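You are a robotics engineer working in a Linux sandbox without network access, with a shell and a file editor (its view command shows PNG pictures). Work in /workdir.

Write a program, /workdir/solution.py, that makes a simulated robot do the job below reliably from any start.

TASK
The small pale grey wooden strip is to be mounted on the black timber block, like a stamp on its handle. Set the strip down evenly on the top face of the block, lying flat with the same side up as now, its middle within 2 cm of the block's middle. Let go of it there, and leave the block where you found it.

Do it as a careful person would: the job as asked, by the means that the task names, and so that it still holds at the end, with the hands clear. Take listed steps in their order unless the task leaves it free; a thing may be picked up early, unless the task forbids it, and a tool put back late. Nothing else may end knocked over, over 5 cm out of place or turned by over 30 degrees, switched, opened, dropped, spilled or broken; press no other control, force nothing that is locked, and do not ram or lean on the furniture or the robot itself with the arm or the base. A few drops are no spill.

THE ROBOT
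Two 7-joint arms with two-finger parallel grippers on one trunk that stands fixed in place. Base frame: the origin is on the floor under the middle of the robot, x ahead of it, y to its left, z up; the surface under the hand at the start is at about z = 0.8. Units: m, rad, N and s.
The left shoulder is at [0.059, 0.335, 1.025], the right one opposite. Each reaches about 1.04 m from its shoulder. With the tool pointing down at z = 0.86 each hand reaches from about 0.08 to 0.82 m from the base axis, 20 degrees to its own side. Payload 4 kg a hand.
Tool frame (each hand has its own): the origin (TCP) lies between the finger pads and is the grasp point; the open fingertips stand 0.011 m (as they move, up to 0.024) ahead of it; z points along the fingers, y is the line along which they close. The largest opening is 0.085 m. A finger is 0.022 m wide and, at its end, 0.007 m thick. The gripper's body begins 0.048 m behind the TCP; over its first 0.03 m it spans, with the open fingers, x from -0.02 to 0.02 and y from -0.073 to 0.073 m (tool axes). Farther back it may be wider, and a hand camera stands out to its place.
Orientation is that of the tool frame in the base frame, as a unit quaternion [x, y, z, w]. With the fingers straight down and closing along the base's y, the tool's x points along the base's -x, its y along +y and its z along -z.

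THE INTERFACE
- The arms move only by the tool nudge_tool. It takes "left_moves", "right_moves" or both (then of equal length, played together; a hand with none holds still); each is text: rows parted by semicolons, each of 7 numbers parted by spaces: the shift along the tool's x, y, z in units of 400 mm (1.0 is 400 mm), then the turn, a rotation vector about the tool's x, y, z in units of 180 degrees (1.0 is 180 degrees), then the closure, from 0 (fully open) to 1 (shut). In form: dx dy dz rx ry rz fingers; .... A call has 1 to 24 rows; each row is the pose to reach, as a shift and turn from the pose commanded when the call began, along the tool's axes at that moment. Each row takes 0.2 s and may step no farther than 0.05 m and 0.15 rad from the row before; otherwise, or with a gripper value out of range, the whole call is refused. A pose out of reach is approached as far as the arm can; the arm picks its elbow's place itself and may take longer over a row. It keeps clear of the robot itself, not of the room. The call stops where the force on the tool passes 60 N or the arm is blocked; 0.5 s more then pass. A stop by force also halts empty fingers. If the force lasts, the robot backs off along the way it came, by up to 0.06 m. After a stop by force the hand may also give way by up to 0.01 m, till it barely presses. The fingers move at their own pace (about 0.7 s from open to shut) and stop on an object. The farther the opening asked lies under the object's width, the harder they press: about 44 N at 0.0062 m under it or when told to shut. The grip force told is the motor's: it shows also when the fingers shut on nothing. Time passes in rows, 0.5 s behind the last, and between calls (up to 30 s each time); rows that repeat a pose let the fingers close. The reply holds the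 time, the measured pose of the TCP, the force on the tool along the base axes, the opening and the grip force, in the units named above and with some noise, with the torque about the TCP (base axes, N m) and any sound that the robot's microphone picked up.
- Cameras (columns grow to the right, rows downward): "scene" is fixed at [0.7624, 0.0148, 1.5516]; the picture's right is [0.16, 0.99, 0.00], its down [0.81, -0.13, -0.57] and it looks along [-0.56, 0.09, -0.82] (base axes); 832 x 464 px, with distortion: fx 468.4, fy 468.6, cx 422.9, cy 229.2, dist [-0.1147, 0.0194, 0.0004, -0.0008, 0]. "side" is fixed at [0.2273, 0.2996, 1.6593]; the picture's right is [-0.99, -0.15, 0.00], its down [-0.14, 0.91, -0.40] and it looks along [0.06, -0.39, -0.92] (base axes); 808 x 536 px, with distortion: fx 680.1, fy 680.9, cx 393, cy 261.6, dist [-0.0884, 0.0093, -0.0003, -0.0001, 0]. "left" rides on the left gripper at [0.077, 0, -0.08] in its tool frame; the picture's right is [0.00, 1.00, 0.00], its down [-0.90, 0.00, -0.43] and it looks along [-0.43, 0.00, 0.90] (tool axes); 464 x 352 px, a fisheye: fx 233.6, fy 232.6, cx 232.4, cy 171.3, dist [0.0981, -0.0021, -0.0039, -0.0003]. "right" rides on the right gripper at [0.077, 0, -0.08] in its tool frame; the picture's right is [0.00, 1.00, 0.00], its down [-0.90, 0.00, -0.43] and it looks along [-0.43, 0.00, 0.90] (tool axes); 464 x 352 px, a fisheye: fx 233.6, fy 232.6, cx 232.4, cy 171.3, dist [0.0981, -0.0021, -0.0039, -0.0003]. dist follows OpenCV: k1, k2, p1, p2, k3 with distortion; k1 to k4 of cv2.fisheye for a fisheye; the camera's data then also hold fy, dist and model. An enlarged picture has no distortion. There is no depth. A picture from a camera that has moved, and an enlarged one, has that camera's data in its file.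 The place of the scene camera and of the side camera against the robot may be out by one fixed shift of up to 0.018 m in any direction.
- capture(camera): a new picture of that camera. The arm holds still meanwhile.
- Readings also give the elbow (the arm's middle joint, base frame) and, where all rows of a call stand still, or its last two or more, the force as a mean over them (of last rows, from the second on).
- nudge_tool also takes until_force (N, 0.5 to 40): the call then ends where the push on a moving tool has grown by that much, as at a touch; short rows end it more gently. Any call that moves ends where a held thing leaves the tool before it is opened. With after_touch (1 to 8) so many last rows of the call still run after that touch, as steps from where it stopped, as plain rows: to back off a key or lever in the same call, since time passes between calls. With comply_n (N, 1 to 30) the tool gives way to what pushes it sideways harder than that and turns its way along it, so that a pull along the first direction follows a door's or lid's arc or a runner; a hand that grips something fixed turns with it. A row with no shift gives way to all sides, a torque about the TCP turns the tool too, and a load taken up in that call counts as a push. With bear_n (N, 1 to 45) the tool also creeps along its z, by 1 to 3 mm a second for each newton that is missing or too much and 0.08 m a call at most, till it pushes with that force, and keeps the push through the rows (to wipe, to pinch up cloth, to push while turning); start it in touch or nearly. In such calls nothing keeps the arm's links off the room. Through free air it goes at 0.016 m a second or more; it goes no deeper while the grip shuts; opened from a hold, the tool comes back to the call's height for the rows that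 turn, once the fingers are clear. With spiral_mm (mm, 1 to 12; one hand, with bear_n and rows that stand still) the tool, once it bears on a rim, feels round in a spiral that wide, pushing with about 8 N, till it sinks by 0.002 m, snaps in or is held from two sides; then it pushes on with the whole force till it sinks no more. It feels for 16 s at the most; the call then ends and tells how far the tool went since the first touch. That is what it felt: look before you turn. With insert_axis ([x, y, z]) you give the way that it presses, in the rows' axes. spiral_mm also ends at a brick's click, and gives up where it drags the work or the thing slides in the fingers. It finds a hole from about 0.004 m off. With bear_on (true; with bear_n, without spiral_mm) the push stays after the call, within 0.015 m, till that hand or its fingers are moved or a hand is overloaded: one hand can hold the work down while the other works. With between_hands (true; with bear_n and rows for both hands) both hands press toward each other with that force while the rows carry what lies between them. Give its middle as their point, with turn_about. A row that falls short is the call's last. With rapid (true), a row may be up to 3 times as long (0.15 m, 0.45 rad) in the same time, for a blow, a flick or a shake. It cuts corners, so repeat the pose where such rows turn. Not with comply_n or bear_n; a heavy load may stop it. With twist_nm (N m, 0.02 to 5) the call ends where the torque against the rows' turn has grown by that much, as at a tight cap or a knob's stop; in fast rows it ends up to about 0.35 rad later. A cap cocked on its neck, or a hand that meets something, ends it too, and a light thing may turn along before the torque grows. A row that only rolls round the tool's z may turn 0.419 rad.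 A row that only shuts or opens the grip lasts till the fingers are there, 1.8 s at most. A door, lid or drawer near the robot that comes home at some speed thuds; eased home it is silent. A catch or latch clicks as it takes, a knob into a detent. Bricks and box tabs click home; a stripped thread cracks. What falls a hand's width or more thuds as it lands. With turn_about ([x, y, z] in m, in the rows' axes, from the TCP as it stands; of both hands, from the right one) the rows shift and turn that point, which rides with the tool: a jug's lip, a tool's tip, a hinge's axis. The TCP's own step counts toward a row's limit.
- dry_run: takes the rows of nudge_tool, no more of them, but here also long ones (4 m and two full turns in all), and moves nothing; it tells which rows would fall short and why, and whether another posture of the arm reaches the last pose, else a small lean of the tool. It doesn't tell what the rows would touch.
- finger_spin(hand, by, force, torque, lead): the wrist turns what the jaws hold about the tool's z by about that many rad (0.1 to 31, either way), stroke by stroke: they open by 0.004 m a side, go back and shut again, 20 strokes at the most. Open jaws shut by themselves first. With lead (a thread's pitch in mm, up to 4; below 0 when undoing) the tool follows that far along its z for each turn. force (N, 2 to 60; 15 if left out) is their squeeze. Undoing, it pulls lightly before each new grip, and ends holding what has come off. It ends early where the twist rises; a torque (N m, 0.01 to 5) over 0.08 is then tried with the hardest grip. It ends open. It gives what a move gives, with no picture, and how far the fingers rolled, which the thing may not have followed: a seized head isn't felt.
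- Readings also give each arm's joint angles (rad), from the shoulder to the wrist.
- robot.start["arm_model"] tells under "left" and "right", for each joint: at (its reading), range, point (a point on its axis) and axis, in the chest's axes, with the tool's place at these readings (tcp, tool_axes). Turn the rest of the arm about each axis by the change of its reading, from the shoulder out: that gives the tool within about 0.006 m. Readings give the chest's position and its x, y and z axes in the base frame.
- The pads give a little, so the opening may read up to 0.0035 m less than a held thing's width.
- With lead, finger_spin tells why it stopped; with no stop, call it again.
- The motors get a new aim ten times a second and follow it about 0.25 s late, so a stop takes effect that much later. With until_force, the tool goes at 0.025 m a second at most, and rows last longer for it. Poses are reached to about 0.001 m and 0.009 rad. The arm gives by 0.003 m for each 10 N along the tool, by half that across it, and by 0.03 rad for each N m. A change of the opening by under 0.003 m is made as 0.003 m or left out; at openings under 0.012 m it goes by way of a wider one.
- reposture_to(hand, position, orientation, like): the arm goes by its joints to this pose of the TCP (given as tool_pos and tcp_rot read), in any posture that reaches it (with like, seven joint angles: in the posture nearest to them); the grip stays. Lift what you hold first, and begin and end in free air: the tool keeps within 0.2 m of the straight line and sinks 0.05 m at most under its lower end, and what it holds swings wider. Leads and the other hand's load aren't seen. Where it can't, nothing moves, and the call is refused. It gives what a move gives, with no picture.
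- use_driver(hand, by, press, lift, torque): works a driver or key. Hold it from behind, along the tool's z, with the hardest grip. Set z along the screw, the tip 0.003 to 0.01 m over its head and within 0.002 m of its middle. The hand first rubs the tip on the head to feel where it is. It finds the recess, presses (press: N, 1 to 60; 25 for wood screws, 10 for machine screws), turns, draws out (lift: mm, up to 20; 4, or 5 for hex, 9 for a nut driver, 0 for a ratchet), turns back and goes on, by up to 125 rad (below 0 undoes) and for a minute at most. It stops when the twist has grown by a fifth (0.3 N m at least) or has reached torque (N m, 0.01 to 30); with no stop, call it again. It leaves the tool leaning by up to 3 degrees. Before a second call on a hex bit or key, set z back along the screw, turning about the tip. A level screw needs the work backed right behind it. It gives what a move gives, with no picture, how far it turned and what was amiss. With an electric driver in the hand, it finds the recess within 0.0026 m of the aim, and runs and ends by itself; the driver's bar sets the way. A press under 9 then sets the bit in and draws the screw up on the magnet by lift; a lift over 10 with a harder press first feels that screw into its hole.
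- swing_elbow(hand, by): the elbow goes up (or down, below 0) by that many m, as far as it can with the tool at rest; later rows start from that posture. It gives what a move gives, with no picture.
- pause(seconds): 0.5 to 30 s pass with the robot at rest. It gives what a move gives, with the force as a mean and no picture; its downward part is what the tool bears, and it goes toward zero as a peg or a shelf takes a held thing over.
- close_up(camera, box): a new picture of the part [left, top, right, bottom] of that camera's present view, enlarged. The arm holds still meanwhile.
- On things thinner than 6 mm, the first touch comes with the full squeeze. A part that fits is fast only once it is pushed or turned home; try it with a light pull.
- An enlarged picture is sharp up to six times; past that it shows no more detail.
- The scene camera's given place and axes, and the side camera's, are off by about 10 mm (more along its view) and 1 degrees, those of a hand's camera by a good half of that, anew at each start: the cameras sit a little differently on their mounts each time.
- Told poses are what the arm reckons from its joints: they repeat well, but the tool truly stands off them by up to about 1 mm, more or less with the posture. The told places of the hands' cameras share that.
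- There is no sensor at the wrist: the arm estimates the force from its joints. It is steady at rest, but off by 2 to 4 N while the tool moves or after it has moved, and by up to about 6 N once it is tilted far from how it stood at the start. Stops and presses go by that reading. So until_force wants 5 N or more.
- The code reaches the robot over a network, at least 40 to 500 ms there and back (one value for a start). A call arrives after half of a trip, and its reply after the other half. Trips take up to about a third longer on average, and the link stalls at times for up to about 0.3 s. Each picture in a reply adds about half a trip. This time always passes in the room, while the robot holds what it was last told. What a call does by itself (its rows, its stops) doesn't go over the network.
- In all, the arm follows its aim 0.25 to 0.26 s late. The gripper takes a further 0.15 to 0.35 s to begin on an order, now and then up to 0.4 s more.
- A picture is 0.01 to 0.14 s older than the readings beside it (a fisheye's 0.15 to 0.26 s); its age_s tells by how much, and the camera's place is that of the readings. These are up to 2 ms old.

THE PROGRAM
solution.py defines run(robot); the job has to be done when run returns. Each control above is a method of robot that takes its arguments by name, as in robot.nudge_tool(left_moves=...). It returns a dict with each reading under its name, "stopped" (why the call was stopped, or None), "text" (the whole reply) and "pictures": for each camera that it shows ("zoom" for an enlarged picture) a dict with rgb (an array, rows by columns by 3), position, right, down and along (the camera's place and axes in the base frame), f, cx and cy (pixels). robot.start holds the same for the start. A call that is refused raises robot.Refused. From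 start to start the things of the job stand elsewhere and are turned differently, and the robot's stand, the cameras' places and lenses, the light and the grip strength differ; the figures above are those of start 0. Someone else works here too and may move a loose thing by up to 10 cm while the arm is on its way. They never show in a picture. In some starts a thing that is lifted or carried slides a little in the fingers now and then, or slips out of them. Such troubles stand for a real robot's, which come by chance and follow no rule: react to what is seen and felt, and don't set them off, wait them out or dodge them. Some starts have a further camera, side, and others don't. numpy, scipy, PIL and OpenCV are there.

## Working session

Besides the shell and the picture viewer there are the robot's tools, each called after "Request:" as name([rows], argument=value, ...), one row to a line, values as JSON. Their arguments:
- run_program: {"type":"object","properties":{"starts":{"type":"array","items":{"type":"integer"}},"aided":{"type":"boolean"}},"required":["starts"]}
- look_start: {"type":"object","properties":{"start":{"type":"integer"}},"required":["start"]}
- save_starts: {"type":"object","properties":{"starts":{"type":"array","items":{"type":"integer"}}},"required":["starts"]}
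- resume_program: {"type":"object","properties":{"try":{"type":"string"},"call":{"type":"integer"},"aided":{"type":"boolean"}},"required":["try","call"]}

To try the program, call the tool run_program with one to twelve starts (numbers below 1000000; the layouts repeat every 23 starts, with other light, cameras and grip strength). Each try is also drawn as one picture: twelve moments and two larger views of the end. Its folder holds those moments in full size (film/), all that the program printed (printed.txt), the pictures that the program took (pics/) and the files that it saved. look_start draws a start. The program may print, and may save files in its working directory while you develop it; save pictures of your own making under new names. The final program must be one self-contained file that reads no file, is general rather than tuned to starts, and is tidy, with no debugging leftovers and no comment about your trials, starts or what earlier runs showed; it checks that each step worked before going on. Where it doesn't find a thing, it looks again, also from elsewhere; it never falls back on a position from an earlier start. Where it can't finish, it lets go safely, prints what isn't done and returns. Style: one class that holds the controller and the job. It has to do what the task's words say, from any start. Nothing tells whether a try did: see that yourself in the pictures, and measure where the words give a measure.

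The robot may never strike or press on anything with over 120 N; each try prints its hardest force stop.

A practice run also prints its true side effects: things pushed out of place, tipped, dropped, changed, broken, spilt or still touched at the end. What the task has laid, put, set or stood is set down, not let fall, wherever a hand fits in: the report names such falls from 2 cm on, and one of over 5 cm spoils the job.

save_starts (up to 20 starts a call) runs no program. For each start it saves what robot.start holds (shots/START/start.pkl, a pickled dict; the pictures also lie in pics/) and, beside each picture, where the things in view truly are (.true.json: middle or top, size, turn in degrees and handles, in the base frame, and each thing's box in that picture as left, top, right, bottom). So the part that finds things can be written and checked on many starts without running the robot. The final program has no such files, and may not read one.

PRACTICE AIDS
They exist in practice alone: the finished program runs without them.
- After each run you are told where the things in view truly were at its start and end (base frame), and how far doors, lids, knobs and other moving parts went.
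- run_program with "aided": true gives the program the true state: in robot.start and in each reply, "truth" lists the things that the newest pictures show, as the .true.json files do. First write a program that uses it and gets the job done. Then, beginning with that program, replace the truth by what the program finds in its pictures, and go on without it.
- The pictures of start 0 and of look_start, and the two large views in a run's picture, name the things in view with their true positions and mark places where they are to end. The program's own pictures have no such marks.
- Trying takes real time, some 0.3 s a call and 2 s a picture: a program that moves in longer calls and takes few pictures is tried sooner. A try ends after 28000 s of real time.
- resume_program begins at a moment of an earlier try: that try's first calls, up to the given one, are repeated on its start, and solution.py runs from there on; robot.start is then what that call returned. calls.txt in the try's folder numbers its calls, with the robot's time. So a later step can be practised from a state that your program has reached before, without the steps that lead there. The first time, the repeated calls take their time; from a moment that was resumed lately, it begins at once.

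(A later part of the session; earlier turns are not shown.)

Request:
run_program(starts=[113,114,115,116,117,118,119,120,121,122,123])

```text
start 113: the program ran to its end; ended at 93 s after 49 calls; force stops 0; side effects: none; picture: runs/033_start113/film.png
truly, at the start (base frame, m): wooden packer middle [0.253, 0.086, 0.808], turned 90.0 degrees; timber offcut middle [0.558, 0.123, 0.818], turned -81.0 degrees; test valve lever middle [0.466, 0.465, 0.845], turned to 0.0 degrees (shut 0.0, open 90.0); gauge coupler middle [0.482, 0.44, 0.827], turned -177.0 degrees; gauge coupler second cam lever middle [0.51, 0.393, 0.818], turned to 0.0 degrees (shut 0.0, open 125.0); pump outlet clamp screw middle [0.584, -0.006, 0.855], turned to 630.0 degrees (shut 0.0, open 720.0); gauge coupler first cam lever middle [0.459, 0.391, 0.818], turned to 0.0 degrees (shut 0.0, open 125.0); outlet hose middle [0.697, -0.102, 0.85]; spare clamp screw middle [0.56, 0.496, 0.809], turned to 0.0 degrees (shut 0.0, open 720.0); hose clamp middle [0.572, 0.511, 0.809], turned -170.0 degrees; spare clamp screw middle [0.607, 0.479, 0.809], turned to 0.0 degrees (shut 0.0, open 720.0); pump wire middle [0.691, -0.132, 0.824]; hose clamp middle [0.621, 0.467, 0.809], turned 100.0 degrees; clamp tray middle [0.6, 0.515, 0.815], turned 90.0 degrees; dust cap first cam lever middle [0.498, 0.589, 0.818], turned to -0.0 degrees (shut 0.0, open 125.0); nut driver middle [0.478, 0.172, 0.816], turned 94.0 degrees
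truly, at the end (base frame, m): wooden packer middle [0.558, 0.118, 0.844], turned -3.0 degrees; timber offcut middle [0.558, 0.123, 0.818], turned -81.0 degrees; nut driver middle [0.478, 0.172, 0.816], turned 94.0 degrees; pump outlet clamp screw middle [0.584, -0.006, 0.855], turned to 630.0 degrees (shut 0.0, open 720.0); gauge coupler second cam lever middle [0.51, 0.393, 0.818], turned to 0.0 degrees (shut 0.0, open 125.0); gauge coupler first cam lever middle [0.459, 0.391, 0.818], turned to 0.0 degrees (shut 0.0, open 125.0); inlet hose middle [0.753, 0.208, 0.819]; pump inlet clamp screw middle [0.745, 0.052, 0.843], turned to 630.0 degrees (shut 0.0, open 720.0); gauge coupler middle [0.482, 0.44, 0.827], turned -177.0 degrees; strainer hose clamp screw middle [0.737, 0.365, 0.842], turned to 630.0 degrees (shut 0.0, open 720.0); test valve lever middle [0.466, 0.465, 0.845], turned to 0.0 degrees (shut 0.0, open 90.0); outlet hose middle [0.697, -0.102, 0.85]; hose clamp middle [0.621, 0.467, 0.809], turned 100.0 degrees; spare clamp screw middle [0.607, 0.479, 0.809], turned to 0.0 degrees (shut 0.0, open 720.0); spare clamp screw middle [0.56, 0.496, 0.809], turned to 0.0 degrees (shut 0.0, open 720.0); strainer bowl middle [0.728, 0.455, 0.875], turned 90.0 degrees
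truly, parts that move: test valve lever turns from 0 (shut) to 90 (open) degrees: 0 at the start, 0 to 0 on the way, 0 at the end; gauge coupler second cam lever turns from 0 (shut) to 125 (open) degrees: 0 at the start, 0 to 0 on the way, 0 at the end; pump outlet clamp screw turns from 0 (shut) to 720 (open) degrees: 630 at the start, 630 to 630 on the way, 630 at the end; gauge coupler first cam lever turns from 0 (shut) to 125 (open) degrees: 0 at the start, 0 to 0 on the way, 0 at the end; spare clamp screw turns from 0 (shut) to 720 (open) degrees: 0 at the start, 0 to 0 on the way, 0 at the end; spare clamp screw turns from 0 (shut) to 720 (open) degrees: 0 at the start, 0 to 0 on the way, 0 at the end; dust cap first cam lever turns from 0 (shut) to 125 (open) degrees: -0 at the start, -0 to -0 on the way, -0 at the end; dust cap second cam lever turns from 0 (shut) to 125 (open) degrees: -0 at the start, -0 to -0 on the way, -0 at the end
The strip lies on the middle of the block.

start 114: the program ran to its end; ended at 84 s after 47 calls; force stops 0; side effects: none; picture: runs/033_start114/film.png
truly, at the start (base frame, m): wooden packer middle [0.435, 0.161, 0.808], turned 90.0 degrees; timber offcut middle [0.504, -0.047, 0.818], turned 89.0 degrees; nut driver middle [0.528, 0.222, 0.816], turned 94.0 degrees; gauge coupler first cam lever middle [0.509, 0.441, 0.818], turned to 0.0 degrees (shut 0.0, open 125.0); gauge coupler second cam lever middle [0.56, 0.443, 0.818], turned to 0.0 degrees (shut 0.0, open 125.0); gauge coupler middle [0.532, 0.49, 0.827], turned -177.0 degrees; pump outlet clamp screw middle [0.634, 0.044, 0.855], turned to 630.0 degrees (shut 0.0, open 720.0); test valve lever middle [0.516, 0.515, 0.845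], turned to 0.0 degrees (shut 0.0, open 90.0); inlet hose middle [0.803, 0.258, 0.819]; spare clamp screw middle [0.61, 0.546, 0.809], turned to 0.0 degrees (shut 0.0, open 720.0); strainer hose clamp screw middle [0.787, 0.415, 0.842], turned to 630.0 degrees (shut 0.0, open 720.0); spare clamp screw middle [0.657, 0.529, 0.809], turned to 0.0 degrees (shut 0.0, open 720.0); hose clamp middle [0.671, 0.517, 0.809], turned 100.0 degrees; pump inlet clamp screw middle [0.795, 0.102, 0.843], turned to 630.0 degrees (shut 0.0, open 720.0); hose clamp middle [0.622, 0.561, 0.809], turned -170.0 degrees; strainer bowl middle [0.778, 0.505, 0.875], turned 90.0 degrees
truly, at the end (base frame, m): wooden packer middle [0.504, -0.046, 0.844], turned 168.0 degrees; timber offcut middle [0.504, -0.047, 0.818], turned 89.0 degrees; pump outlet clamp screw middle [0.634, 0.044, 0.855], turned to 630.0 degrees (shut 0.0, open 720.0); outlet hose middle [0.747, -0.052, 0.85]; nut driver middle [0.528, 0.222, 0.816], turned 94.0 degrees; pump wire middle [0.741, -0.082, 0.824]; pump inlet clamp screw middle [0.795, 0.102, 0.843], turned to 630.0 degrees (shut 0.0, open 720.0); inlet hose middle [0.803, 0.258, 0.819]; rear clamp screw middle [0.881, -0.09, 0.83], turned to 0.0 degrees (shut 0.0, open 1980.0)
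truly, parts that move: gauge coupler first cam lever turns from 0 (shut) to 125 (open) degrees: 0 at the start, 0 to 0 on the way, 0 at the end; gauge coupler second cam lever turns from 0 (shut) to 125 (open) degrees: 0 at the start, 0 to 0 on the way, 0 at the end; pump outlet clamp screw turns from 0 (shut) to 720 (open) degrees: 630 at the start, 630 to 630 on the way, 630 at the end; test valve lever turns from 0 (shut) to 90 (open) degrees: 0 at the start, 0 to 0 on the way, 0 at the end; spare clamp screw turns from 0 (shut) to 720 (open) degrees: 0 at the start, 0 to 0 on the way, 0 at the end; strainer hose clamp screw turns from 0 (shut) to 720 (open) degrees: 630 at the start, 630 to 630 on the way, 630 at the end; spare clamp screw turns from 0 (shut) to 720 (open) degrees: 0 at the start, 0 to 0 on the way, 0 at the end; pump inlet clamp screw turns from 0 (shut) to 720 (open) degrees: 630 at the start, 630 to 630 on the way, 630 at the end
The strip lies on the middle of the block.

start 115: the program ran to its end; ended at 68 s after 36 calls; force stops 0; side effects: none; picture: runs/033_start115/film.png
truly, at the start (base frame, m): wooden packer middle [0.296, 0.114, 0.808], turned 90.0 degrees; timber offcut middle [0.512, -0.056, 0.818], turned 168.0 degrees; nut driver middle [0.478, 0.172, 0.816], turned 94.0 degrees; gauge coupler second cam lever middle [0.51, 0.393, 0.818], turned to 0.0 degrees (shut 0.0, open 125.0); gauge coupler first cam lever middle [0.459, 0.391, 0.818], turned to 0.0 degrees (shut 0.0, open 125.0); pump outlet clamp screw middle [0.584, -0.006, 0.855], turned to 630.0 degrees (shut 0.0, open 720.0); gauge coupler middle [0.482, 0.44, 0.827], turned -177.0 degrees; test valve lever middle [0.466, 0.465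, 0.845], turned to 0.0 degrees (shut 0.0, open 90.0); outlet hose middle [0.697, -0.102, 0.85]; inlet hose middle [0.753, 0.208, 0.819]; pump wire middle [0.691, -0.132, 0.824]; hose clamp middle [0.621, 0.467, 0.809], turned 100.0 degrees; spare clamp screw middle [0.607, 0.479, 0.809], turned to 0.0 degrees (shut 0.0, open 720.0); spare clamp screw middle [0.56, 0.496, 0.809], turned to 0.0 degrees (shut 0.0, open 720.0); strainer bowl middle [0.728, 0.455, 0.875], turned 90.0 degrees; hose clamp middle [0.572, 0.51, 0.809], turned -170.0 degrees
truly, at the end (base frame, m): wooden packer middle [0.512, -0.056, 0.844], turned 65.0 degrees; timber offcut middle [0.512, -0.056, 0.818], turned 168.0 degrees; pump outlet clamp screw middle [0.584, -0.006, 0.855], turned to 630.0 degrees (shut 0.0, open 720.0); outlet hose middle [0.697, -0.102, 0.85]; nut driver middle [0.478, 0.172, 0.816], turned 94.0 degrees; pump wire middle [0.691, -0.132, 0.824]; pump inlet clamp screw middle [0.745, 0.052, 0.843], turned to 630.0 degrees (shut 0.0, open 720.0); inlet hose middle [0.753, 0.208, 0.819]; rear clamp screw middle [0.831, -0.14, 0.83], turned to 0.0 degrees (shut 0.0, open 1980.0); gauge coupler first cam lever middle [0.459, 0.391, 0.818], turned to 0.0 degrees (shut 0.0, open 125.0); gauge coupler second cam lever middle [0.51, 0.393, 0.818], turned to 0.0 degrees (shut 0.0, open 125.0); cam adapter middle [0.853, -0.158, 0.818], turned 85.0 degrees
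truly, parts that move: gauge coupler second cam lever turns from 0 (shut) to 125 (open) degrees: 0 at the start, 0 to 0 on the way, 0 at the end; gauge coupler first cam lever turns from 0 (shut) to 125 (open) degrees: 0 at the start, 0 to 0 on the way, 0 at the end; pump outlet clamp screw turns from 0 (shut) to 720 (open) degrees: 630 at the start, 630 to 630 on the way, 630 at the end; test valve lever turns from 0 (shut) to 90 (open) degrees: 0 at the start, 0 to 0 on the way, 0 at the end; spare clamp screw turns from 0 (shut) to 720 (open) degrees: 0 at the start, 0 to 0 on the way, 0 at the end; spare clamp screw turns from 0 (shut) to 720 (open) degrees: 0 at the start, 0 to 0 on the way, 0 at the end; rear clamp screw turns from 0 (shut) to 1980 (open) degrees: 0 at the start, 0 to 0 on the way, 0 at the end; pump inlet clamp screw turns from 0 (shut) to 720 (open) degrees: 630 at the start, 630 to 630 on the way, 630 at the end
The strip lies on the middle of the block.

start 116: the program ran to its end; ended at 69 s after 37 calls; force stops 0; side effects: none; picture: runs/033_start116/film.png
truly, at the start (base frame, m): wooden packer middle [0.317, -0.1, 0.808], turned 90.0 degrees; timber offcut middle [0.568, -0.202, 0.818], turned -129.0 degrees; nut driver middle [0.478, 0.122, 0.816], turned 94.0 degrees; pump inlet clamp screw middle [0.745, 0.002, 0.843], turned to 630.0 degrees (shut 0.0, open 720.0); gauge coupler first cam lever middle [0.459, 0.341, 0.818], turned to 0.0 degrees (shut 0.0, open 125.0); gauge coupler second cam lever middle [0.51, 0.343, 0.818], turned to 0.0 degrees (shut 0.0, open 125.0); outlet hose middle [0.697, -0.152, 0.85]; inlet hose middle [0.753, 0.158, 0.819]; gauge coupler middle [0.482, 0.39, 0.827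], turned -177.0 degrees; pump wire middle [0.691, -0.182, 0.824]; test valve lever middle [0.466, 0.415, 0.845], turned to 0.0 degrees (shut 0.0, open 90.0)
truly, at the end (base frame, m): wooden packer middle [0.57, -0.193, 0.844], turned -37.0 degrees; timber offcut middle [0.568, -0.202, 0.818], turned -129.0 degrees; outlet hose middle [0.697, -0.152, 0.85]; pump wire middle [0.691, -0.182, 0.824]; pump inlet clamp screw middle [0.745, 0.002, 0.843], turned to 630.0 degrees (shut 0.0, open 720.0); rear clamp screw middle [0.831, -0.19, 0.83], turned to 0.0 degrees (shut 0.0, open 1980.0); nut driver middle [0.478, 0.122, 0.816], turned 94.0 degrees; cam adapter middle [0.853, -0.208, 0.818], turned 85.0 degrees; inlet hose middle [0.753, 0.158, 0.819]; spare wire middle [0.916, -0.255, 0.898]; feed wire middle [0.892, -0.261, 0.746]
truly, parts that move: pump inlet clamp screw turns from 0 (shut) to 720 (open) degrees: 630 at the start, 630 to 630 on the way, 630 at the end; gauge coupler first cam lever turns from 0 (shut) to 125 (open) degrees: 0 at the start, 0 to 0 on the way, 0 at the end; gauge coupler second cam lever turns from 0 (shut) to 125 (open) degrees: 0 at the start, 0 to 0 on the way, 0 at the end; test valve lever turns from 0 (shut) to 90 (open) degrees: 0 at the start, 0 to 0 on the way, 0 at the end; spare clamp screw turns from 0 (shut) to 720 (open) degrees: 0 at the start, 0 to 0 on the way, 0 at the end; spare clamp screw turns from 0 (shut) to 720 (open) degrees: 0 at the start, 0 to 0 on the way, 0 at the end; spare clamp screw turns from 0 (shut) to 720 (open) degrees: 0 at the start, 0 to 0 on the way, 0 at the end; strainer hose clamp screw turns from 0 (shut) to 720 (open) degrees: 630 at the start, 630 to 630 on the way, 630 at the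 end
The strip lies on the middle of the block.

start 117: the program ran to its end; ended at 89 s after 50 calls; force stops 0; side effects: none; picture: runs/033_start117/film.png
truly, at the start (base frame, m): wooden packer middle [0.302, 0.245, 0.808], turned 90.0 degrees; timber offcut middle [0.356, -0.133, 0.818], turned -10.0 degrees; nut driver middle [0.478, 0.172, 0.816], turned 94.0 degrees; gauge coupler second cam lever middle [0.51, 0.393, 0.818], turned to 0.0 degrees (shut 0.0, open 125.0); gauge coupler first cam lever middle [0.459, 0.391, 0.818], turned to 0.0 degrees (shut 0.0, open 125.0); gauge coupler middle [0.482, 0.44, 0.827], turned -177.0 degrees; test valve lever middle [0.466, 0.465, 0.845], turned to 0.0 degrees (shut 0.0, open 90.0); strainer bowl middle [0.728, 0.455, 0.875], turned 90.0 degrees; hose clamp middle [0.621, 0.467, 0.809], turned 100.0 degrees; spare clamp screw middle [0.607, 0.479, 0.809], turned to 0.0 degrees (shut 0.0, open 720.0); spare clamp screw middle [0.56, 0.496, 0.809], turned to 0.0 degrees (shut 0.0, open 720.0); inlet hose middle [0.753, 0.208, 0.819]; hose clamp middle [0.572, 0.511, 0.809], turned -170.0 degrees; clamp tray middle [0.6, 0.515, 0.815], turned 90.0 degrees; pump outlet clamp screw middle [0.584, -0.006, 0.855], turned to 630.0 degrees (shut 0.0, open 720.0); supply valve lever middle [0.705, 0.545, 0.864], turned to 0.0 degrees (shut 0.0, open 90.0)
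truly, at the end (base frame, m): wooden packer middle [0.356, -0.132, 0.844], turned 68.0 degrees; timber offcut middle [0.356, -0.133, 0.818], turned -10.0 degrees; pump outlet clamp screw middle [0.584, -0.006, 0.855], turned to 630.0 degrees (shut 0.0, open 720.0); nut driver middle [0.478, 0.172, 0.816], turned 94.0 degrees; outlet hose middle [0.697, -0.102, 0.85]; pump wire middle [0.691, -0.132, 0.824]
truly, parts that move: gauge coupler second cam lever turns from 0 (shut) to 125 (open) degrees: 0 at the start, 0 to 0 on the way, 0 at the end; gauge coupler first cam lever turns from 0 (shut) to 125 (open) degrees: 0 at the start, 0 to 0 on the way, 0 at the end; test valve lever turns from 0 (shut) to 90 (open) degrees: 0 at the start, 0 to 0 on the way, 0 at the end; spare clamp screw turns from 0 (shut) to 720 (open) degrees: 0 at the start, 0 to 0 on the way, 0 at the end; spare clamp screw turns from 0 (shut) to 720 (open) degrees: 0 at the start, 0 to 0 on the way, 0 at the end; pump outlet clamp screw turns from 0 (shut) to 720 (open) degrees: 630 at the start, 630 to 630 on the way, 630 at the end; supply valve lever turns from 0 (shut) to 90 (open) degrees: 0 at the start, 0 to 0 on the way, 0 at the end; spare clamp screw turns from 0 (shut) to 720 (open) degrees: 0 at the start, 0 to 0 on the way, 0 at the end
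The strip lies on the middle of the block.

start 118: the program ran to its end; ended at 64 s after 35 calls; force stops 0; side effects: none; picture: runs/033_start118/film.png
truly, at the start (base frame, m): wooden packer middle [0.334, 0.058, 0.808], turned 90.0 degrees; timber offcut middle [0.348, -0.093, 0.818], turned -169.0 degrees; nut driver middle [0.478, 0.172, 0.816], turned 94.0 degrees; pump outlet clamp screw middle [0.584, -0.006, 0.855], turned to 630.0 degrees (shut 0.0, open 720.0); gauge coupler first cam lever middle [0.459, 0.391, 0.818], turned to 0.0 degrees (shut 0.0, open 125.0); gauge coupler second cam lever middle [0.51, 0.393, 0.818], turned to 0.0 degrees (shut 0.0, open 125.0); gauge coupler middle [0.482, 0.44, 0.827], turned -177.0 degrees; test valve lever middle [0.466, 0.465, 0.845], turned to 0.0 degrees (shut 0.0, open 90.0); outlet hose middle [0.697, -0.102, 0.85]; pump wire middle [0.691, -0.132, 0.824]; inlet hose middle [0.753, 0.208, 0.819]; hose clamp middle [0.621, 0.467, 0.809], turned 100.0 degrees
truly, at the end (base frame, m): wooden packer middle [0.349, -0.091, 0.844], turned 89.0 degrees; timber offcut middle [0.348, -0.093, 0.818], turned -169.0 degrees; pump outlet clamp screw middle [0.584, -0.006, 0.855], turned to 630.0 degrees (shut 0.0, open 720.0); nut driver middle [0.478, 0.172, 0.816], turned 94.0 degrees; outlet hose middle [0.697, -0.102, 0.85]; pump wire middle [0.691, -0.132, 0.824]
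truly, parts that move: pump outlet clamp screw turns from 0 (shut) to 720 (open) degrees: 630 at the start, 630 to 630 on the way, 630 at the end; gauge coupler first cam lever turns from 0 (shut) to 125 (open) degrees: 0 at the start, 0 to 0 on the way, 0 at the end; gauge coupler second cam lever turns from 0 (shut) to 125 (open) degrees: 0 at the start, 0 to 0 on the way, 0 at the end; test valve lever turns from 0 (shut) to 90 (open) degrees: 0 at the start, 0 to 0 on the way, 0 at the end
The strip lies on the middle of the block.

start 119: the program ran to its end; ended at 70 s after 38 calls; force stops 0; side effects: none; picture: runs/033_start119/film.png
truly, at the start (base frame, m): wooden packer middle [0.235, 0.028, 0.808], turned 90.0 degrees; timber offcut middle [0.529, -0.064, 0.818], turned 54.0 degrees; nut driver middle [0.478, 0.172, 0.816], turned 94.0 degrees; gauge coupler second cam lever middle [0.51, 0.393, 0.818], turned to 0.0 degrees (shut 0.0, open 125.0); gauge coupler first cam lever middle [0.459, 0.391, 0.818], turned to 0.0 degrees (shut 0.0, open 125.0); pump outlet clamp screw middle [0.584, -0.006, 0.855], turned to 630.0 degrees (shut 0.0, open 720.0); gauge coupler middle [0.482, 0.44, 0.827], turned -177.0 degrees; test valve lever middle [0.466, 0.465, 0.845], turned to 0.0 degrees (shut 0.0, open 90.0); inlet hose middle [0.753, 0.208, 0.819]; hose clamp middle [0.621, 0.467, 0.809], turned 100.0 degrees; spare clamp screw middle [0.607, 0.479, 0.809], turned to 0.0 degrees (shut 0.0, open 720.0); spare clamp screw middle [0.56, 0.496, 0.809], turned to 0.0 degrees (shut 0.0, open 720.0); strainer bowl middle [0.728, 0.455, 0.875], turned 90.0 degrees; hose clamp middle [0.572, 0.51, 0.809], turned -170.0 degrees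; clamp tray middle [0.6, 0.515, 0.815], turned 90.0 degrees; outlet hose middle [0.697, -0.102, 0.85]
truly, at the end (base frame, m): wooden packer middle [0.526, -0.066, 0.844], turned -49.0 degrees; timber offcut middle [0.529, -0.064, 0.818], turned 54.0 degrees; pump outlet clamp screw middle [0.584, -0.006, 0.855], turned to 630.0 degrees (shut 0.0, open 720.0); outlet hose middle [0.697, -0.102, 0.85]; pump wire middle [0.691, -0.132, 0.824]; nut driver middle [0.478, 0.172, 0.816], turned 94.0 degrees; pump inlet clamp screw middle [0.745, 0.052, 0.843], turned to 630.0 degrees (shut 0.0, open 720.0); inlet hose middle [0.753, 0.208, 0.819]; rear clamp screw middle [0.831, -0.14, 0.83], turned to 0.0 degrees (shut 0.0, open 1980.0); cam adapter middle [0.853, -0.158, 0.818], turned 85.0 degrees; gauge coupler second cam lever middle [0.51, 0.393, 0.818], turned to 0.0 degrees (shut 0.0, open 125.0); gauge coupler first cam lever middle [0.459, 0.391, 0.818], turned to 0.0 degrees (shut 0.0, open 125.0)
truly, parts that move: gauge coupler second cam lever turns from 0 (shut) to 125 (open) degrees: 0 at the start, 0 to 0 on the way, 0 at the end; gauge coupler first cam lever turns from 0 (shut) to 125 (open) degrees: 0 at the start, 0 to 0 on the way, 0 at the end; pump outlet clamp screw turns from 0 (shut) to 720 (open) degrees: 630 at the start, 630 to 630 on the way, 630 at the end; test valve lever turns from 0 (shut) to 90 (open) degrees: 0 at the start, 0 to 0 on the way, 0 at the end; spare clamp screw turns from 0 (shut) to 720 (open) degrees: 0 at the start, 0 to 0 on the way, 0 at the end; spare clamp screw turns from 0 (shut) to 720 (open) degrees: 0 at the start, 0 to 0 on the way, 0 at the end; rear clamp screw turns from 0 (shut) to 1980 (open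) degrees: 0 at the start, 0 to 0 on the way, 0 at the end; pump inlet clamp screw turns from 0 (shut) to 720 (open) degrees: 630 at the start, 630 to 630 on the way, 630 at the end
The strip lies on the middle of the block.

start 120: the program ran to its end; ended at 64 s after 36 calls; force stops 0; side effects: none; picture: runs/033_start120/film.png
truly, at the start (base frame, m): wooden packer middle [0.388, 0.191, 0.808], turned 90.0 degrees; timber offcut middle [0.363, -0.114, 0.818], turned 167.0 degrees; pump outlet clamp screw middle [0.584, -0.056, 0.855], turned to 630.0 degrees (shut 0.0, open 720.0); outlet hose middle [0.697, -0.152, 0.85]; pump wire middle [0.691, -0.182, 0.824]; gauge coupler first cam lever middle [0.459, 0.341, 0.818], turned to 0.0 degrees (shut 0.0, open 125.0); gauge coupler second cam lever middle [0.51, 0.343, 0.818], turned to 0.0 degrees (shut 0.0, open 125.0); nut driver middle [0.478, 0.122, 0.816], turned 94.0 degrees; test valve lever middle [0.466, 0.415, 0.845], turned to 0.0 degrees (shut 0.0, open 90.0); gauge coupler middle [0.482, 0.39, 0.827], turned -177.0 degrees; spare clamp screw middle [0.56, 0.446, 0.809], turned to 0.0 degrees (shut 0.0, open 720.0); spare clamp screw middle [0.607, 0.429, 0.809], turned to 0.0 degrees (shut 0.0, open 720.0); hose clamp middle [0.621, 0.417, 0.809], turned 100.0 degrees; hose clamp middle [0.572, 0.46, 0.809], turned -170.0 degrees; strainer bowl middle [0.728, 0.405, 0.875], turned 90.0 degrees; strainer hose clamp screw middle [0.737, 0.314, 0.842], turned to 630.0 degrees (shut 0.0, open 720.0)
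truly, at the end (base frame, m): wooden packer middle [0.363, -0.114, 0.844], turned 65.0 degrees; timber offcut middle [0.363, -0.114, 0.818], turned 167.0 degrees; pump outlet clamp screw middle [0.584, -0.056, 0.855], turned to 630.0 degrees (shut 0.0, open 720.0); nut driver middle [0.478, 0.122, 0.816], turned 94.0 degrees; outlet hose middle [0.697, -0.152, 0.85]; pump wire middle [0.691, -0.182, 0.824]; gauge coupler first cam lever middle [0.459, 0.341, 0.818], turned to 0.0 degrees (shut 0.0, open 125.0); gauge coupler second cam lever middle [0.51, 0.343, 0.818], turned to 0.0 degrees (shut 0.0, open 125.0)
truly, parts that move: pump outlet clamp screw turns from 0 (shut) to 720 (open) degrees: 630 at the start, 630 to 630 on the way, 630 at the end; gauge coupler first cam lever turns from 0 (shut) to 125 (open) degrees: 0 at the start, 0 to 0 on the way, 0 at the end; gauge coupler second cam lever turns from 0 (shut) to 125 (open) degrees: 0 at the start, 0 to 0 on the way, 0 at the end; test valve lever turns from 0 (shut) to 90 (open) degrees: 0 at the start, 0 to 0 on the way, 0 at the end; spare clamp screw turns from 0 (shut) to 720 (open) degrees: 0 at the start, 0 to 0 on the way, 0 at the end; spare clamp screw turns from 0 (shut) to 720 (open) degrees: 0 at the start, 0 to 0 on the way, 0 at the end; strainer hose clamp screw turns from 0 (shut) to 720 (open) degrees: 630 at the start, 630 to 630 on the way, 630 at the end; dust cap first cam lever turns from 0 (shut) to 125 (open) degrees: -0 at the start, -0 to -0 on the way, -0 at the end
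The strip lies on the middle of the block.

start 121: the program ran to its end; ended at 86 s after 46 calls; force stops 0; side effects: none; picture: runs/033_start121/film.png
truly, at the start (base frame, m): wooden packer middle [0.414, 0.061, 0.808], turned 90.0 degrees; timber offcut middle [0.494, -0.048, 0.818], turned -139.0 degrees; nut driver middle [0.528, 0.172, 0.816], turned 94.0 degrees; pump outlet clamp screw middle [0.634, -0.006, 0.855], turned to 630.0 degrees (shut 0.0, open 720.0); gauge coupler first cam lever middle [0.509, 0.391, 0.818], turned to 0.0 degrees (shut 0.0, open 125.0); gauge needle middle [0.533, 0.419, 0.855], turned to 0.0 degrees (shut 0.0, open 270.0); gauge coupler second cam lever middle [0.56, 0.393, 0.818], turned to 0.0 degrees (shut 0.0, open 125.0); gauge coupler middle [0.532, 0.44, 0.827], turned -177.0 degrees; test valve lever middle [0.516, 0.465, 0.845], turned to 0.0 degrees (shut 0.0, open 90.0); outlet hose middle [0.747, -0.102, 0.85]; pump wire middle [0.741, -0.132, 0.824]
truly, at the end (base frame, m): wooden packer middle [0.495, -0.049, 0.844], turned 120.0 degrees; timber offcut middle [0.494, -0.048, 0.818], turned -139.0 degrees; pump outlet clamp screw middle [0.634, -0.006, 0.855], turned to 630.0 degrees (shut 0.0, open 720.0); nut driver middle [0.528, 0.172, 0.816], turned 94.0 degrees; outlet hose middle [0.747, -0.102, 0.85]; pump wire middle [0.741, -0.132, 0.824]; gauge coupler first cam lever middle [0.509, 0.391, 0.818], turned to 0.0 degrees (shut 0.0, open 125.0); inlet hose middle [0.803, 0.208, 0.819]; gauge coupler second cam lever middle [0.56, 0.393, 0.818], turned to 0.0 degrees (shut 0.0, open 125.0); gauge needle middle [0.533, 0.419, 0.855], turned to 0.0 degrees (shut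 0.0, open 270.0); gauge coupler middle [0.532, 0.44, 0.827], turned -177.0 degrees
truly, parts that move: pump outlet clamp screw turns from 0 (shut) to 720 (open) degrees: 630 at the start, 630 to 630 on the way, 630 at the end; gauge coupler first cam lever turns from 0 (shut) to 125 (open) degrees: 0 at the start, 0 to 0 on the way, 0 at the end; gauge needle turns from 0 (shut) to 270 (open) degrees: 0 at the start, 0 to 0 on the way, 0 at the end; gauge coupler second cam lever turns from 0 (shut) to 125 (open) degrees: 0 at the start, 0 to 0 on the way, 0 at the end; test valve lever turns from 0 (shut) to 90 (open) degrees: 0 at the start, 0 to 0 on the way, 0 at the end; rear clamp screw turns from 0 (shut) to 1980 (open) degrees: 0 at the start, 0 to 0 on the way, 0 at the end
The strip lies on the middle of the block.

start 122: the program ran to its end; ended at 113 s after 67 calls; force stops 0; side effects: none; picture: runs/033_start122/film.png
truly, at the start (base frame, m): wooden packer middle [0.267, 0.207, 0.808], turned 90.0 degrees; timber offcut middle [0.431, -0.133, 0.818], turned -16.0 degrees; pump outlet clamp screw middle [0.584, -0.056, 0.855], turned to 630.0 degrees (shut 0.0, open 720.0); gauge coupler first cam lever middle [0.459, 0.341, 0.818], turned to 0.0 degrees (shut 0.0, open 125.0); test valve lever middle [0.466, 0.415, 0.845], turned to 0.0 degrees (shut 0.0, open 90.0); outlet hose middle [0.697, -0.152, 0.85]; gauge coupler second cam lever middle [0.51, 0.343, 0.818], turned to 0.0 degrees (shut 0.0, open 125.0); gauge coupler middle [0.482, 0.39, 0.827], turned -177.0 degrees; pump wire middle [0.691, -0.182, 0.824]; nut driver middle [0.478, 0.122, 0.816], turned 94.0 degrees; spare clamp screw middle [0.56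, 0.446, 0.809], turned to 0.0 degrees (shut 0.0, open 720.0); hose clamp middle [0.572, 0.461, 0.809], turned -170.0 degrees; spare clamp screw middle [0.607, 0.429, 0.809], turned to 0.0 degrees (shut 0.0, open 720.0); hose clamp middle [0.621, 0.417, 0.809], turned 100.0 degrees; clamp tray middle [0.6, 0.465, 0.815], turned 90.0 degrees; dust cap first cam lever middle [0.498, 0.539, 0.818], turned to -0.0 degrees (shut 0.0, open 125.0)
truly, at the end (base frame, m): wooden packer middle [0.436, -0.135, 0.844], turned 61.0 degrees; timber offcut middle [0.431, -0.133, 0.818], turned -16.0 degrees; pump outlet clamp screw middle [0.584, -0.056, 0.855], turned to 630.0 degrees (shut 0.0, open 720.0); nut driver middle [0.478, 0.122, 0.816], turned 94.0 degrees; outlet hose middle [0.697, -0.152, 0.85]; pump wire middle [0.691, -0.182, 0.824]; inlet hose middle [0.753, 0.158, 0.819]; gauge coupler first cam lever middle [0.459, 0.341, 0.818], turned to 0.0 degrees (shut 0.0, open 125.0); rear clamp screw middle [0.831, -0.19, 0.83], turned to 0.0 degrees (shut 0.0, open 1980.0); gauge coupler second cam lever middle [0.51, 0.343, 0.818], turned to 0.0 degrees (shut 0.0, open 125.0)
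truly, parts that move: pump outlet clamp screw turns from 0 (shut) to 720 (open) degrees: 630 at the start, 630 to 630 on the way, 630 at the end; gauge coupler first cam lever turns from 0 (shut) to 125 (open) degrees: 0 at the start, 0 to 0 on the way, 0 at the end; test valve lever turns from 0 (shut) to 90 (open) degrees: 0 at the start, 0 to 0 on the way, 0 at the end; gauge coupler second cam lever turns from 0 (shut) to 125 (open) degrees: 0 at the start, 0 to 0 on the way, 0 at the end; spare clamp screw turns from 0 (shut) to 720 (open) degrees: 0 at the start, 0 to 0 on the way, 0 at the end; spare clamp screw turns from 0 (shut) to 720 (open) degrees: 0 at the start, 0 to 0 on the way, 0 at the end; dust cap first cam lever turns from 0 (shut) to 125 (open) degrees: -0 at the start, -0 to -0 on the way, -0 at the end; dust cap second cam lever turns from 0 (shut) to 125 (open) degrees: -0 at the start, -0 to -0 on the way, -0 at the end
The strip lies on the middle of the block.

start 123: the program ran to its end; ended at 60 s after 35 calls; force stops 0; side effects: none; picture: runs/033_start123/film.png
truly, at the start (base frame, m): wooden packer middle [0.369, -0.032, 0.808], turned 90.0 degrees; timber offcut middle [0.531, -0.005, 0.818], turned 23.0 degrees; nut driver middle [0.528, 0.172, 0.816], turned 94.0 degrees; gauge coupler first cam lever middle [0.509, 0.391, 0.818], turned to 0.0 degrees (shut 0.0, open 125.0); gauge coupler second cam lever middle [0.56, 0.393, 0.818], turned to 0.0 degrees (shut 0.0, open 125.0); gauge coupler middle [0.532, 0.44, 0.827], turned -177.0 degrees; pump outlet clamp screw middle [0.634, -0.006, 0.855], turned to 630.0 degrees (shut 0.0, open 720.0); test valve lever middle [0.516, 0.465, 0.845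], turned to 0.0 degrees (shut 0.0, open 90.0); inlet hose middle [0.803, 0.208, 0.819]; spare clamp screw middle [0.657, 0.479, 0.809], turned to 0.0 degrees (shut 0.0, open 720.0); hose clamp middle [0.671, 0.467, 0.809], turned 100.0 degrees; hose clamp middle [0.622, 0.51, 0.809], turned -170.0 degrees; strainer bowl middle [0.778, 0.455, 0.875], turned 90.0 degrees; clamp tray middle [0.65, 0.515, 0.815], turned 90.0 degrees; outlet hose middle [0.747, -0.102, 0.85]; pump wire middle [0.741, -0.132, 0.824]
truly, at the end (base frame, m): wooden packer middle [0.533, -0.005, 0.844], turned 101.0 degrees; timber offcut middle [0.531, -0.005, 0.818], turned 23.0 degrees; pump outlet clamp screw middle [0.634, -0.006, 0.855], turned to 630.0 degrees (shut 0.0, open 720.0); nut driver middle [0.528, 0.172, 0.816], turned 94.0 degrees; outlet hose middle [0.747, -0.102, 0.85]; pump inlet clamp screw middle [0.795, 0.052, 0.843], turned to 630.0 degrees (shut 0.0, open 720.0); pump wire middle [0.741, -0.132, 0.824]; inlet hose middle [0.803, 0.208, 0.819]; gauge coupler first cam lever middle [0.509, 0.391, 0.818], turned to 0.0 degrees (shut 0.0, open 125.0); gauge coupler second cam lever middle [0.56, 0.393, 0.818], turned to 0.0 degrees (shut 0.0, open 125.0); gauge coupler middle [0.532, 0.44, 0.827], turned -177.0 degrees; test valve lever middle [0.516, 0.465, 0.845], turned to 0.0 degrees (shut 0.0, open 90.0); strainer hose clamp screw middle [0.787, 0.364, 0.842], turned to 630.0 degrees (shut 0.0, open 720.0); rear clamp screw middle [0.881, -0.14, 0.83], turned to 0.0 degrees (shut 0.0, open 1980.0)
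truly, parts that move: gauge coupler first cam lever turns from 0 (shut) to 125 (open) degrees: 0 at the start, 0 to 0 on the way, 0 at the end; gauge coupler second cam lever turns from 0 (shut) to 125 (open) degrees: 0 at the start, 0 to 0 on the way, 0 at the end; pump outlet clamp screw turns from 0 (shut) to 720 (open) degrees: 630 at the start, 630 to 630 on the way, 630 at the end; test valve lever turns from 0 (shut) to 90 (open) degrees: 0 at the start, 0 to 0 on the way, 0 at the end; spare clamp screw turns from 0 (shut) to 720 (open) degrees: 0 at the start, 0 to 0 on the way, 0 at the end; dust cap first cam lever turns from 0 (shut) to 125 (open) degrees: -0 at the start, -0 to -0 on the way, -0 at the end; dust cap second cam lever turns from 0 (shut) to 125 (open) degrees: -0 at the start, -0 to -0 on the way, -0 at the end; gauge needle turns from 0 (shut) to 270 (open) degrees: 0 at the start, 0 to 0 on the way, 0 at the end
The strip lies on the middle of the block.
```

View /workdir/runs/032_start106/film.png

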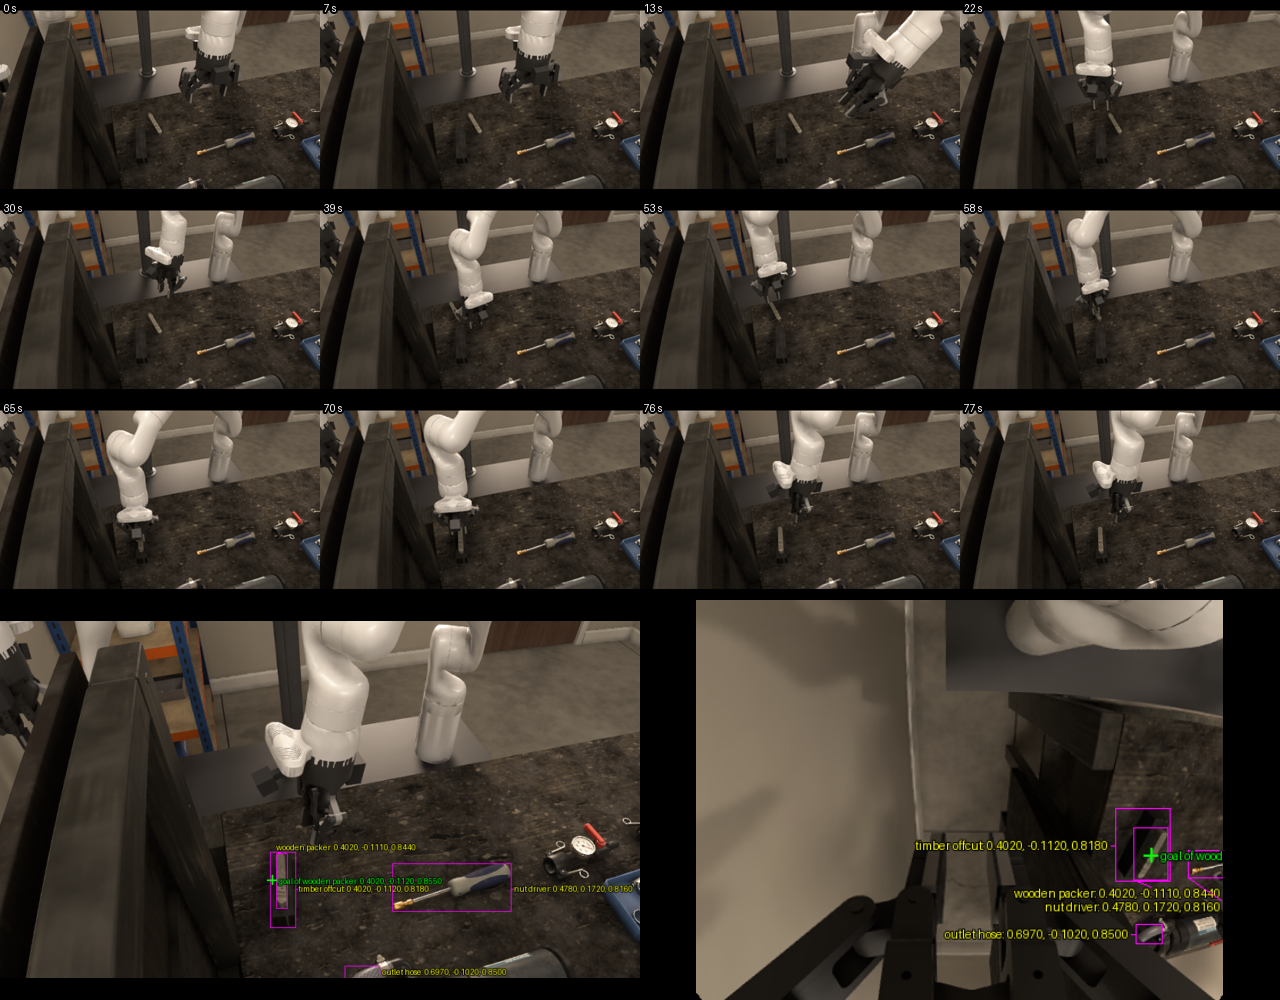

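```bash
cd /workdir && cat runs/032_start109/calls.txt | tr '\n' ';'; echo; cat runs/032_start109/printed.txt runs/032_start106/printed.txt; ls runs/032_start106/pics runs/032_start109/pics
```

```text
1 1.6 s nudge_tool;2 2.5 s swing_elbow;3 4.8 s nudge_tool;4 5.7 s swing_elbow;5 7.9 s nudge_tool;6 7.9 s capture;7 11.4 s nudge_tool;8 11.4 s capture;9 14.9 s nudge_tool;10 14.9 s capture;11 20.5 s nudge_tool;12 20.6 s capture;13 23.8 s nudge_tool;14 23.9 s capture;15 28.4 s nudge_tool;16 28.5 s capture;17 29.2 s capture;18 29.4 s close_up;19 33.4 s nudge_tool;20 33.4 s capture;21 37.2 s nudge_tool;22 37.3 s capture;23 38.8 s nudge_tool;24 40.5 s nudge_tool;25 43.5 s nudge_tool;26 47.0 s nudge_tool;27 47.1 s capture;28 50.8 s nudge_tool;29 50.9 s capture;30 51.5 s capture;31 51.6 s close_up;32 53.8 s nudge_tool;33 53.8 s capture;34 57.7 s nudge_tool;35 57.8 s capture;36 59.2 s nudge_tool;37 61.0 s nudge_tool;38 65.2 s nudge_tool;39 66.8 s nudge_tool;40 69.9 s nudge_tool;41 71.1 s nudge_tool;42 72.8 s nudge_tool;43 77.0 s nudge_tool;44 78.4 s nudge_tool;45 78.5 s capture;46 81.7 s nudge_tool;47 81.8 s capture;48 82.5 s capture;49 82.7 s close_up;
The strip lies on the middle of the block.
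The strip lies on the middle of the block.
runs/032_start106/pics:
000_left.json
000_left.png
000_right.json
000_right.png
000_scene.json
000_scene.png
000_side.json
000_side.png
007_left.json
007_left.png
010_left.json
010_left.png
012_left.json
012_left.png
015_left.json
015_left.png
017_left.json
017_left.png
020_left.json
020_left.png
021_left.json
021_left.png
022_zoom.json
022_zoom.png
024_left.json
024_left.png
027_left.json
027_left.png
031_left.json
031_left.png
033_left.json
033_left.png
034_left.json
034_left.png
035_zoom.json
035_zoom.png
038_left.json
038_left.png
040_left.json
040_left.png
052_left.json
052_left.png
055_left.json
055_left.png
056_left.json
056_left.png
057_zoom.json
057_zoom.png

runs/032_start109/pics:
000_left.json
000_left.png
000_right.json
000_right.png
000_scene.json
000_scene.png
000_side.json
000_side.png
007_left.json
007_left.png
010_left.json
010_left.png
012_left.json
012_left.png
015_left.json
015_left.png
017_left.json
017_left.png
020_left.json
020_left.png
021_left.json
021_left.png
022_zoom.json
022_zoom.png
024_left.json
024_left.png
027_left.json
027_left.png
033_left.json
033_left.png
036_left.json
036_left.png
037_left.json
037_left.png
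038_zoom.json
038_zoom.png
040_left.json
040_left.png
043_left.json
043_left.png
056_left.json
056_left.png
058_left.json
058_left.png
059_left.json
059_left.png
061_zoom.json
061_zoom.png
```

```bash
cd /workdir && for s in 113 114 117 121 122; do echo "== $s"; awk '{printf "%s:%s:%s ", $1,$2,substr($4,1,3)}' runs/033_start$s/calls.txt; echo; ls runs/033_start$s/pics | grep png | tr '\n' ' '; echo; done; cat mont.py | head -40
```

```text
== 113
1:1.8:nud 2:2.7:swi 3:6.9:nud 4:8.7:nud 5:10.5:swi 6:14.7:nud 7:17.9:nud 8:18.0:cap 9:21.5:nud 10:21.6:cap 11:25.0:nud 12:25.1:cap 13:31.4:nud 14:34.2:nud 15:34.3:cap 16:37.6:nud 17:37.7:cap 18:43.3:nud 19:43.4:cap 20:44.0:cap 21:44.2:clo 22:47.8:nud 23:47.9:cap 24:51.8:nud 25:51.9:cap 26:53.8:nud 27:57.2:nud 28:57.2:cap 29:61.0:nud 30:61.1:cap 31:61.7:cap 32:61.9:clo 33:65.7:nud 34:65.8:cap 35:69.6:nud 36:69.7:cap 37:71.2:nud 38:73.0:nud 39:77.2:nud 40:78.8:nud 41:81.5:nud 42:82.7:nud 43:84.5:nud 44:88.5:nud 45:88.6:cap 46:91.8:nud 47:91.9:cap 48:92.7:cap 49:92.9:clo 
000_left.png 000_right.png 000_scene.png 000_side.png 010_left.png 013_left.png 015_left.png 019_left.png 022_left.png 025_left.png 026_left.png 027_zoom.png 029_left.png 032_left.png 036_left.png 038_left.png 039_left.png 040_zoom.png 043_left.png 045_left.png 058_left.png 060_left.png 061_left.png 062_zoom.png 
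== 114
1:1.9:nud 2:2.8:swi 3:6.9:nud 4:7.8:swi 5:10.1:nud 6:10.3:cap 7:13.9:nud 8:14.0:cap 9:17.6:nud 10:17.8:cap 11:22.6:nud 12:22.8:cap 13:26.2:nud 14:26.4:cap 15:31.5:nud 16:31.7:cap 17:32.5:cap 18:32.7:clo 19:35.7:nud 20:35.8:cap 21:39.9:nud 22:40.0:cap 23:42.1:nud 24:45.4:nud 25:45.5:cap 26:50.2:nud 27:50.3:cap 28:51.1:cap 29:51.4:clo 30:54.5:nud 31:54.7:cap 32:58.7:nud 33:58.9:cap 34:60.3:nud 35:62.2:nud 36:66.0:nud 37:67.7:nud 38:70.8:nud 39:72.1:nud 40:73.9:nud 41:78.2:nud 42:79.3:nud 43:79.4:cap 44:82.8:nud 45:83.0:cap 46:83.9:cap 47:84.2:clo 
000_left.png 000_right.png 000_scene.png 000_side.png 007_left.png 010_left.png 012_left.png 015_left.png 017_left.png 020_left.png 021_left.png 022_zoom.png 024_left.png 027_left.png 031_left.png 033_left.png 034_left.png 036_zoom.png 038_left.png 041_left.png 054_left.png 056_left.png 057_left.png 059_zoom.png 
== 117
1:1.8:nud 2:2.7:swi 3:6.8:nud 4:7.6:nud 5:10.4:swi 6:12.8:nud 7:12.9:cap 8:16.3:nud 9:16.4:cap 10:19.8:nud 11:19.9:cap 12:25.2:nud 13:25.3:cap 14:28.6:nud 15:28.6:cap 16:34.7:nud 17:36.6:nud 18:36.7:cap 19:37.3:cap 20:37.4:clo 21:40.4:nud 22:40.4:cap 23:43.8:nud 24:45.5:nud 25:49.7:nud 26:52.3:nud 27:52.4:cap 28:57.9:nud 29:59.7:nud 30:59.7:cap 31:60.3:cap 32:60.4:clo 33:63.0:nud 34:63.1:cap 35:66.9:nud 36:66.9:cap 37:68.4:nud 38:70.2:nud 39:74.3:nud 40:75.1:nud 41:76.7:nud 42:79.2:nud 43:80.3:nud 44:82.1:nud 45:84.3:nud 46:84.4:cap 47:87.6:nud 48:87.7:cap 49:88.4:cap 50:88.6:clo 
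000_left.png 000_right.png 000_scene.png 000_side.png 009_left.png 011_left.png 014_left.png 017_left.png 019_left.png 023_left.png 024_left.png 025_zoom.png 028_left.png 035_left.png 039_left.png 040_left.png 041_zoom.png 044_left.png 046_left.png 059_left.png 062_left.png 063_left.png 064_zoom.png 
== 121
1:1.9:nud 2:3.8:swi 3:7.8:nud 4:9.6:swi 5:11.3:nud 6:11.6:cap 7:15.3:nud 8:15.5:cap 9:19.2:nud 10:19.5:cap 11:24.7:nud 12:24.9:cap 13:28.5:nud 14:28.7:cap 15:33.4:nud 16:33.7:cap 17:34.5:cap 18:35.0:clo 19:38.4:nud 20:38.6:cap 21:42.8:nud 22:43.0:cap 23:45.2:nud 24:48.4:nud 25:48.6:cap 26:52.8:nud 27:53.0:cap 28:53.9:cap 29:54.3:clo 30:58.0:nud 31:58.2:cap 32:62.4:nud 33:62.6:cap 34:64.2:nud 35:66.1:nud 36:68.7:nud 37:70.6:nud 38:73.9:nud 39:75.5:nud 40:77.4:nud 41:80.6:nud 42:80.8:cap 43:84.4:nud 44:84.6:cap 45:85.5:cap 46:85.9:clo 
000_left.png 000_right.png 000_scene.png 000_side.png 007_left.png 010_left.png 012_left.png 015_left.png 017_left.png 020_left.png 021_left.png 022_zoom.png 024_left.png 027_left.png 031_left.png 034_left.png 035_left.png 036_zoom.png 039_left.png 041_left.png 053_left.png 056_left.png 057_left.png 058_zoom.png 
== 122
1:1.8:nud 2:3.4:swi 3:7.7:nud 4:9.1:nud 5:10.3:swi 6:12.7:nud 7:12.8:cap 8:16.2:nud 9:16.2:cap 10:19.7:nud 11:19.8:cap 12:25.0:nud 13:25.1:cap 14:28.3:nud 15:28.4:cap 16:34.2:nud 17:34.9:nud 18:35.0:cap 19:35.6:cap 20:35.7:clo 21:37.8:swi 22:42.1:nud 23:44.1:nud 24:44.1:cap 25:48.0:nud 26:48.1:cap 27:49.3:nud 28:51.1:nud 29:52.7:nud 30:56.3:nud 31:56.4:cap 32:58.6:swi 33:61.1:nud 34:61.2:cap 35:61.8:cap 36:61.9:clo 37:65.1:nud 38:65.2:cap 39:69.1:nud 40:69.1:cap 41:70.4:nud 42:72.0:nud 43:75.6:nud 44:75.7:cap 45:81.1:nud 46:82.3:nud 47:82.4:cap 48:83.0:cap 49:83.1:clo 50:86.5:nud 51:86.5:cap 52:90.4:nud 53:90.5:cap 54:91.7:nud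 55:93.5:nud 56:97.7:nud 57:99.1:nud 58:102.0:nud 59:103.3:nud 60:104.5:nud 61:106.2:nud 62:108.4:nud 63:108.5:cap 64:111.7:nud 65:111.8:cap 66:112.5:cap 67:112.6:clo 
000_left.png 000_right.png 000_scene.png 000_side.png 008_left.png 011_left.png 014_left.png 017_left.png 019_left.png 023_left.png 024_left.png 025_zoom.png 030_left.png 033_left.png 039_left.png 042_left.png 043_left.png 045_zoom.png 047_left.png 050_left.png 055_left.png 059_left.png 060_left.png 061_zoom.png 064_left.png 066_left.png 079_left.png 082_left.png 083_left.png 084_zoom.png 
import pickle,json,sys,numpy as np,cv2
def load(s): return pickle.load(open(f'shots/{s}/start.pkl','rb'))
def truth(s,c): return {t['name']:t for t in json.load(open(f'shots/{s}/pics/000_{c}.true.json'))['things']}
def grid(ims,n):
    h=max(i.shape[0] for i in ims); w=max(i.shape[1] for i in ims)
    r=(len(ims)+n-1)//n
    o=np.zeros((r*h,n*w,3),np.uint8)
    for k,i in enumerate(ims): o[k//n*h:k//n*h+i.shape[0],k%n*w:k%n*w+i.shape[1]]=i
    return o
if __name__=='__main__':
    c=sys.argv[1]; ims=[]
    for s in map(int,sys.argv[3:]):
        im=load(s)['pictures'][c]['rgb'][...,::-1].copy()
        cv2.putText(im,str(s),(5,20),0,.7,(0,255,255),2); ims.append(im)
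    cv2.imwrite('v/m.png',grid(ims,int(sys.argv[2])))
OFF={0:(0,0),1:(0,-.05),2:(0,0),3:(0,0),4:(0,0),5:(0,-.05),6:(.05,0),7:(0,-.05),8:(.05,0),9:(0,0),10:(0,-.05),11:(.05,0),12:(0,0),13:(.05,-.05),14:(0,0),15:(.05,-.05),16:(.05,.05),17:(0,-.05),18:(.15,-.15),19:(0,0),20:(0,-.05),21:(0,0),22:(.05,.05)}
def alltruth(s):
    T={}
    for c in load(s)['pictures']: T.update(truth(s,c))
    return T
def corners(t,L,W):
    a=np.radians(t['yaw']); u=np.array([np.cos(a),np.sin(a)]); v=np.array([-u[1],u[0]])
    return np.array([t['centre'][:2]+i*L/2*u+j*W/2*v for i,j in((1,1),(1,-1),(-1,-1),(-1,1))])
```

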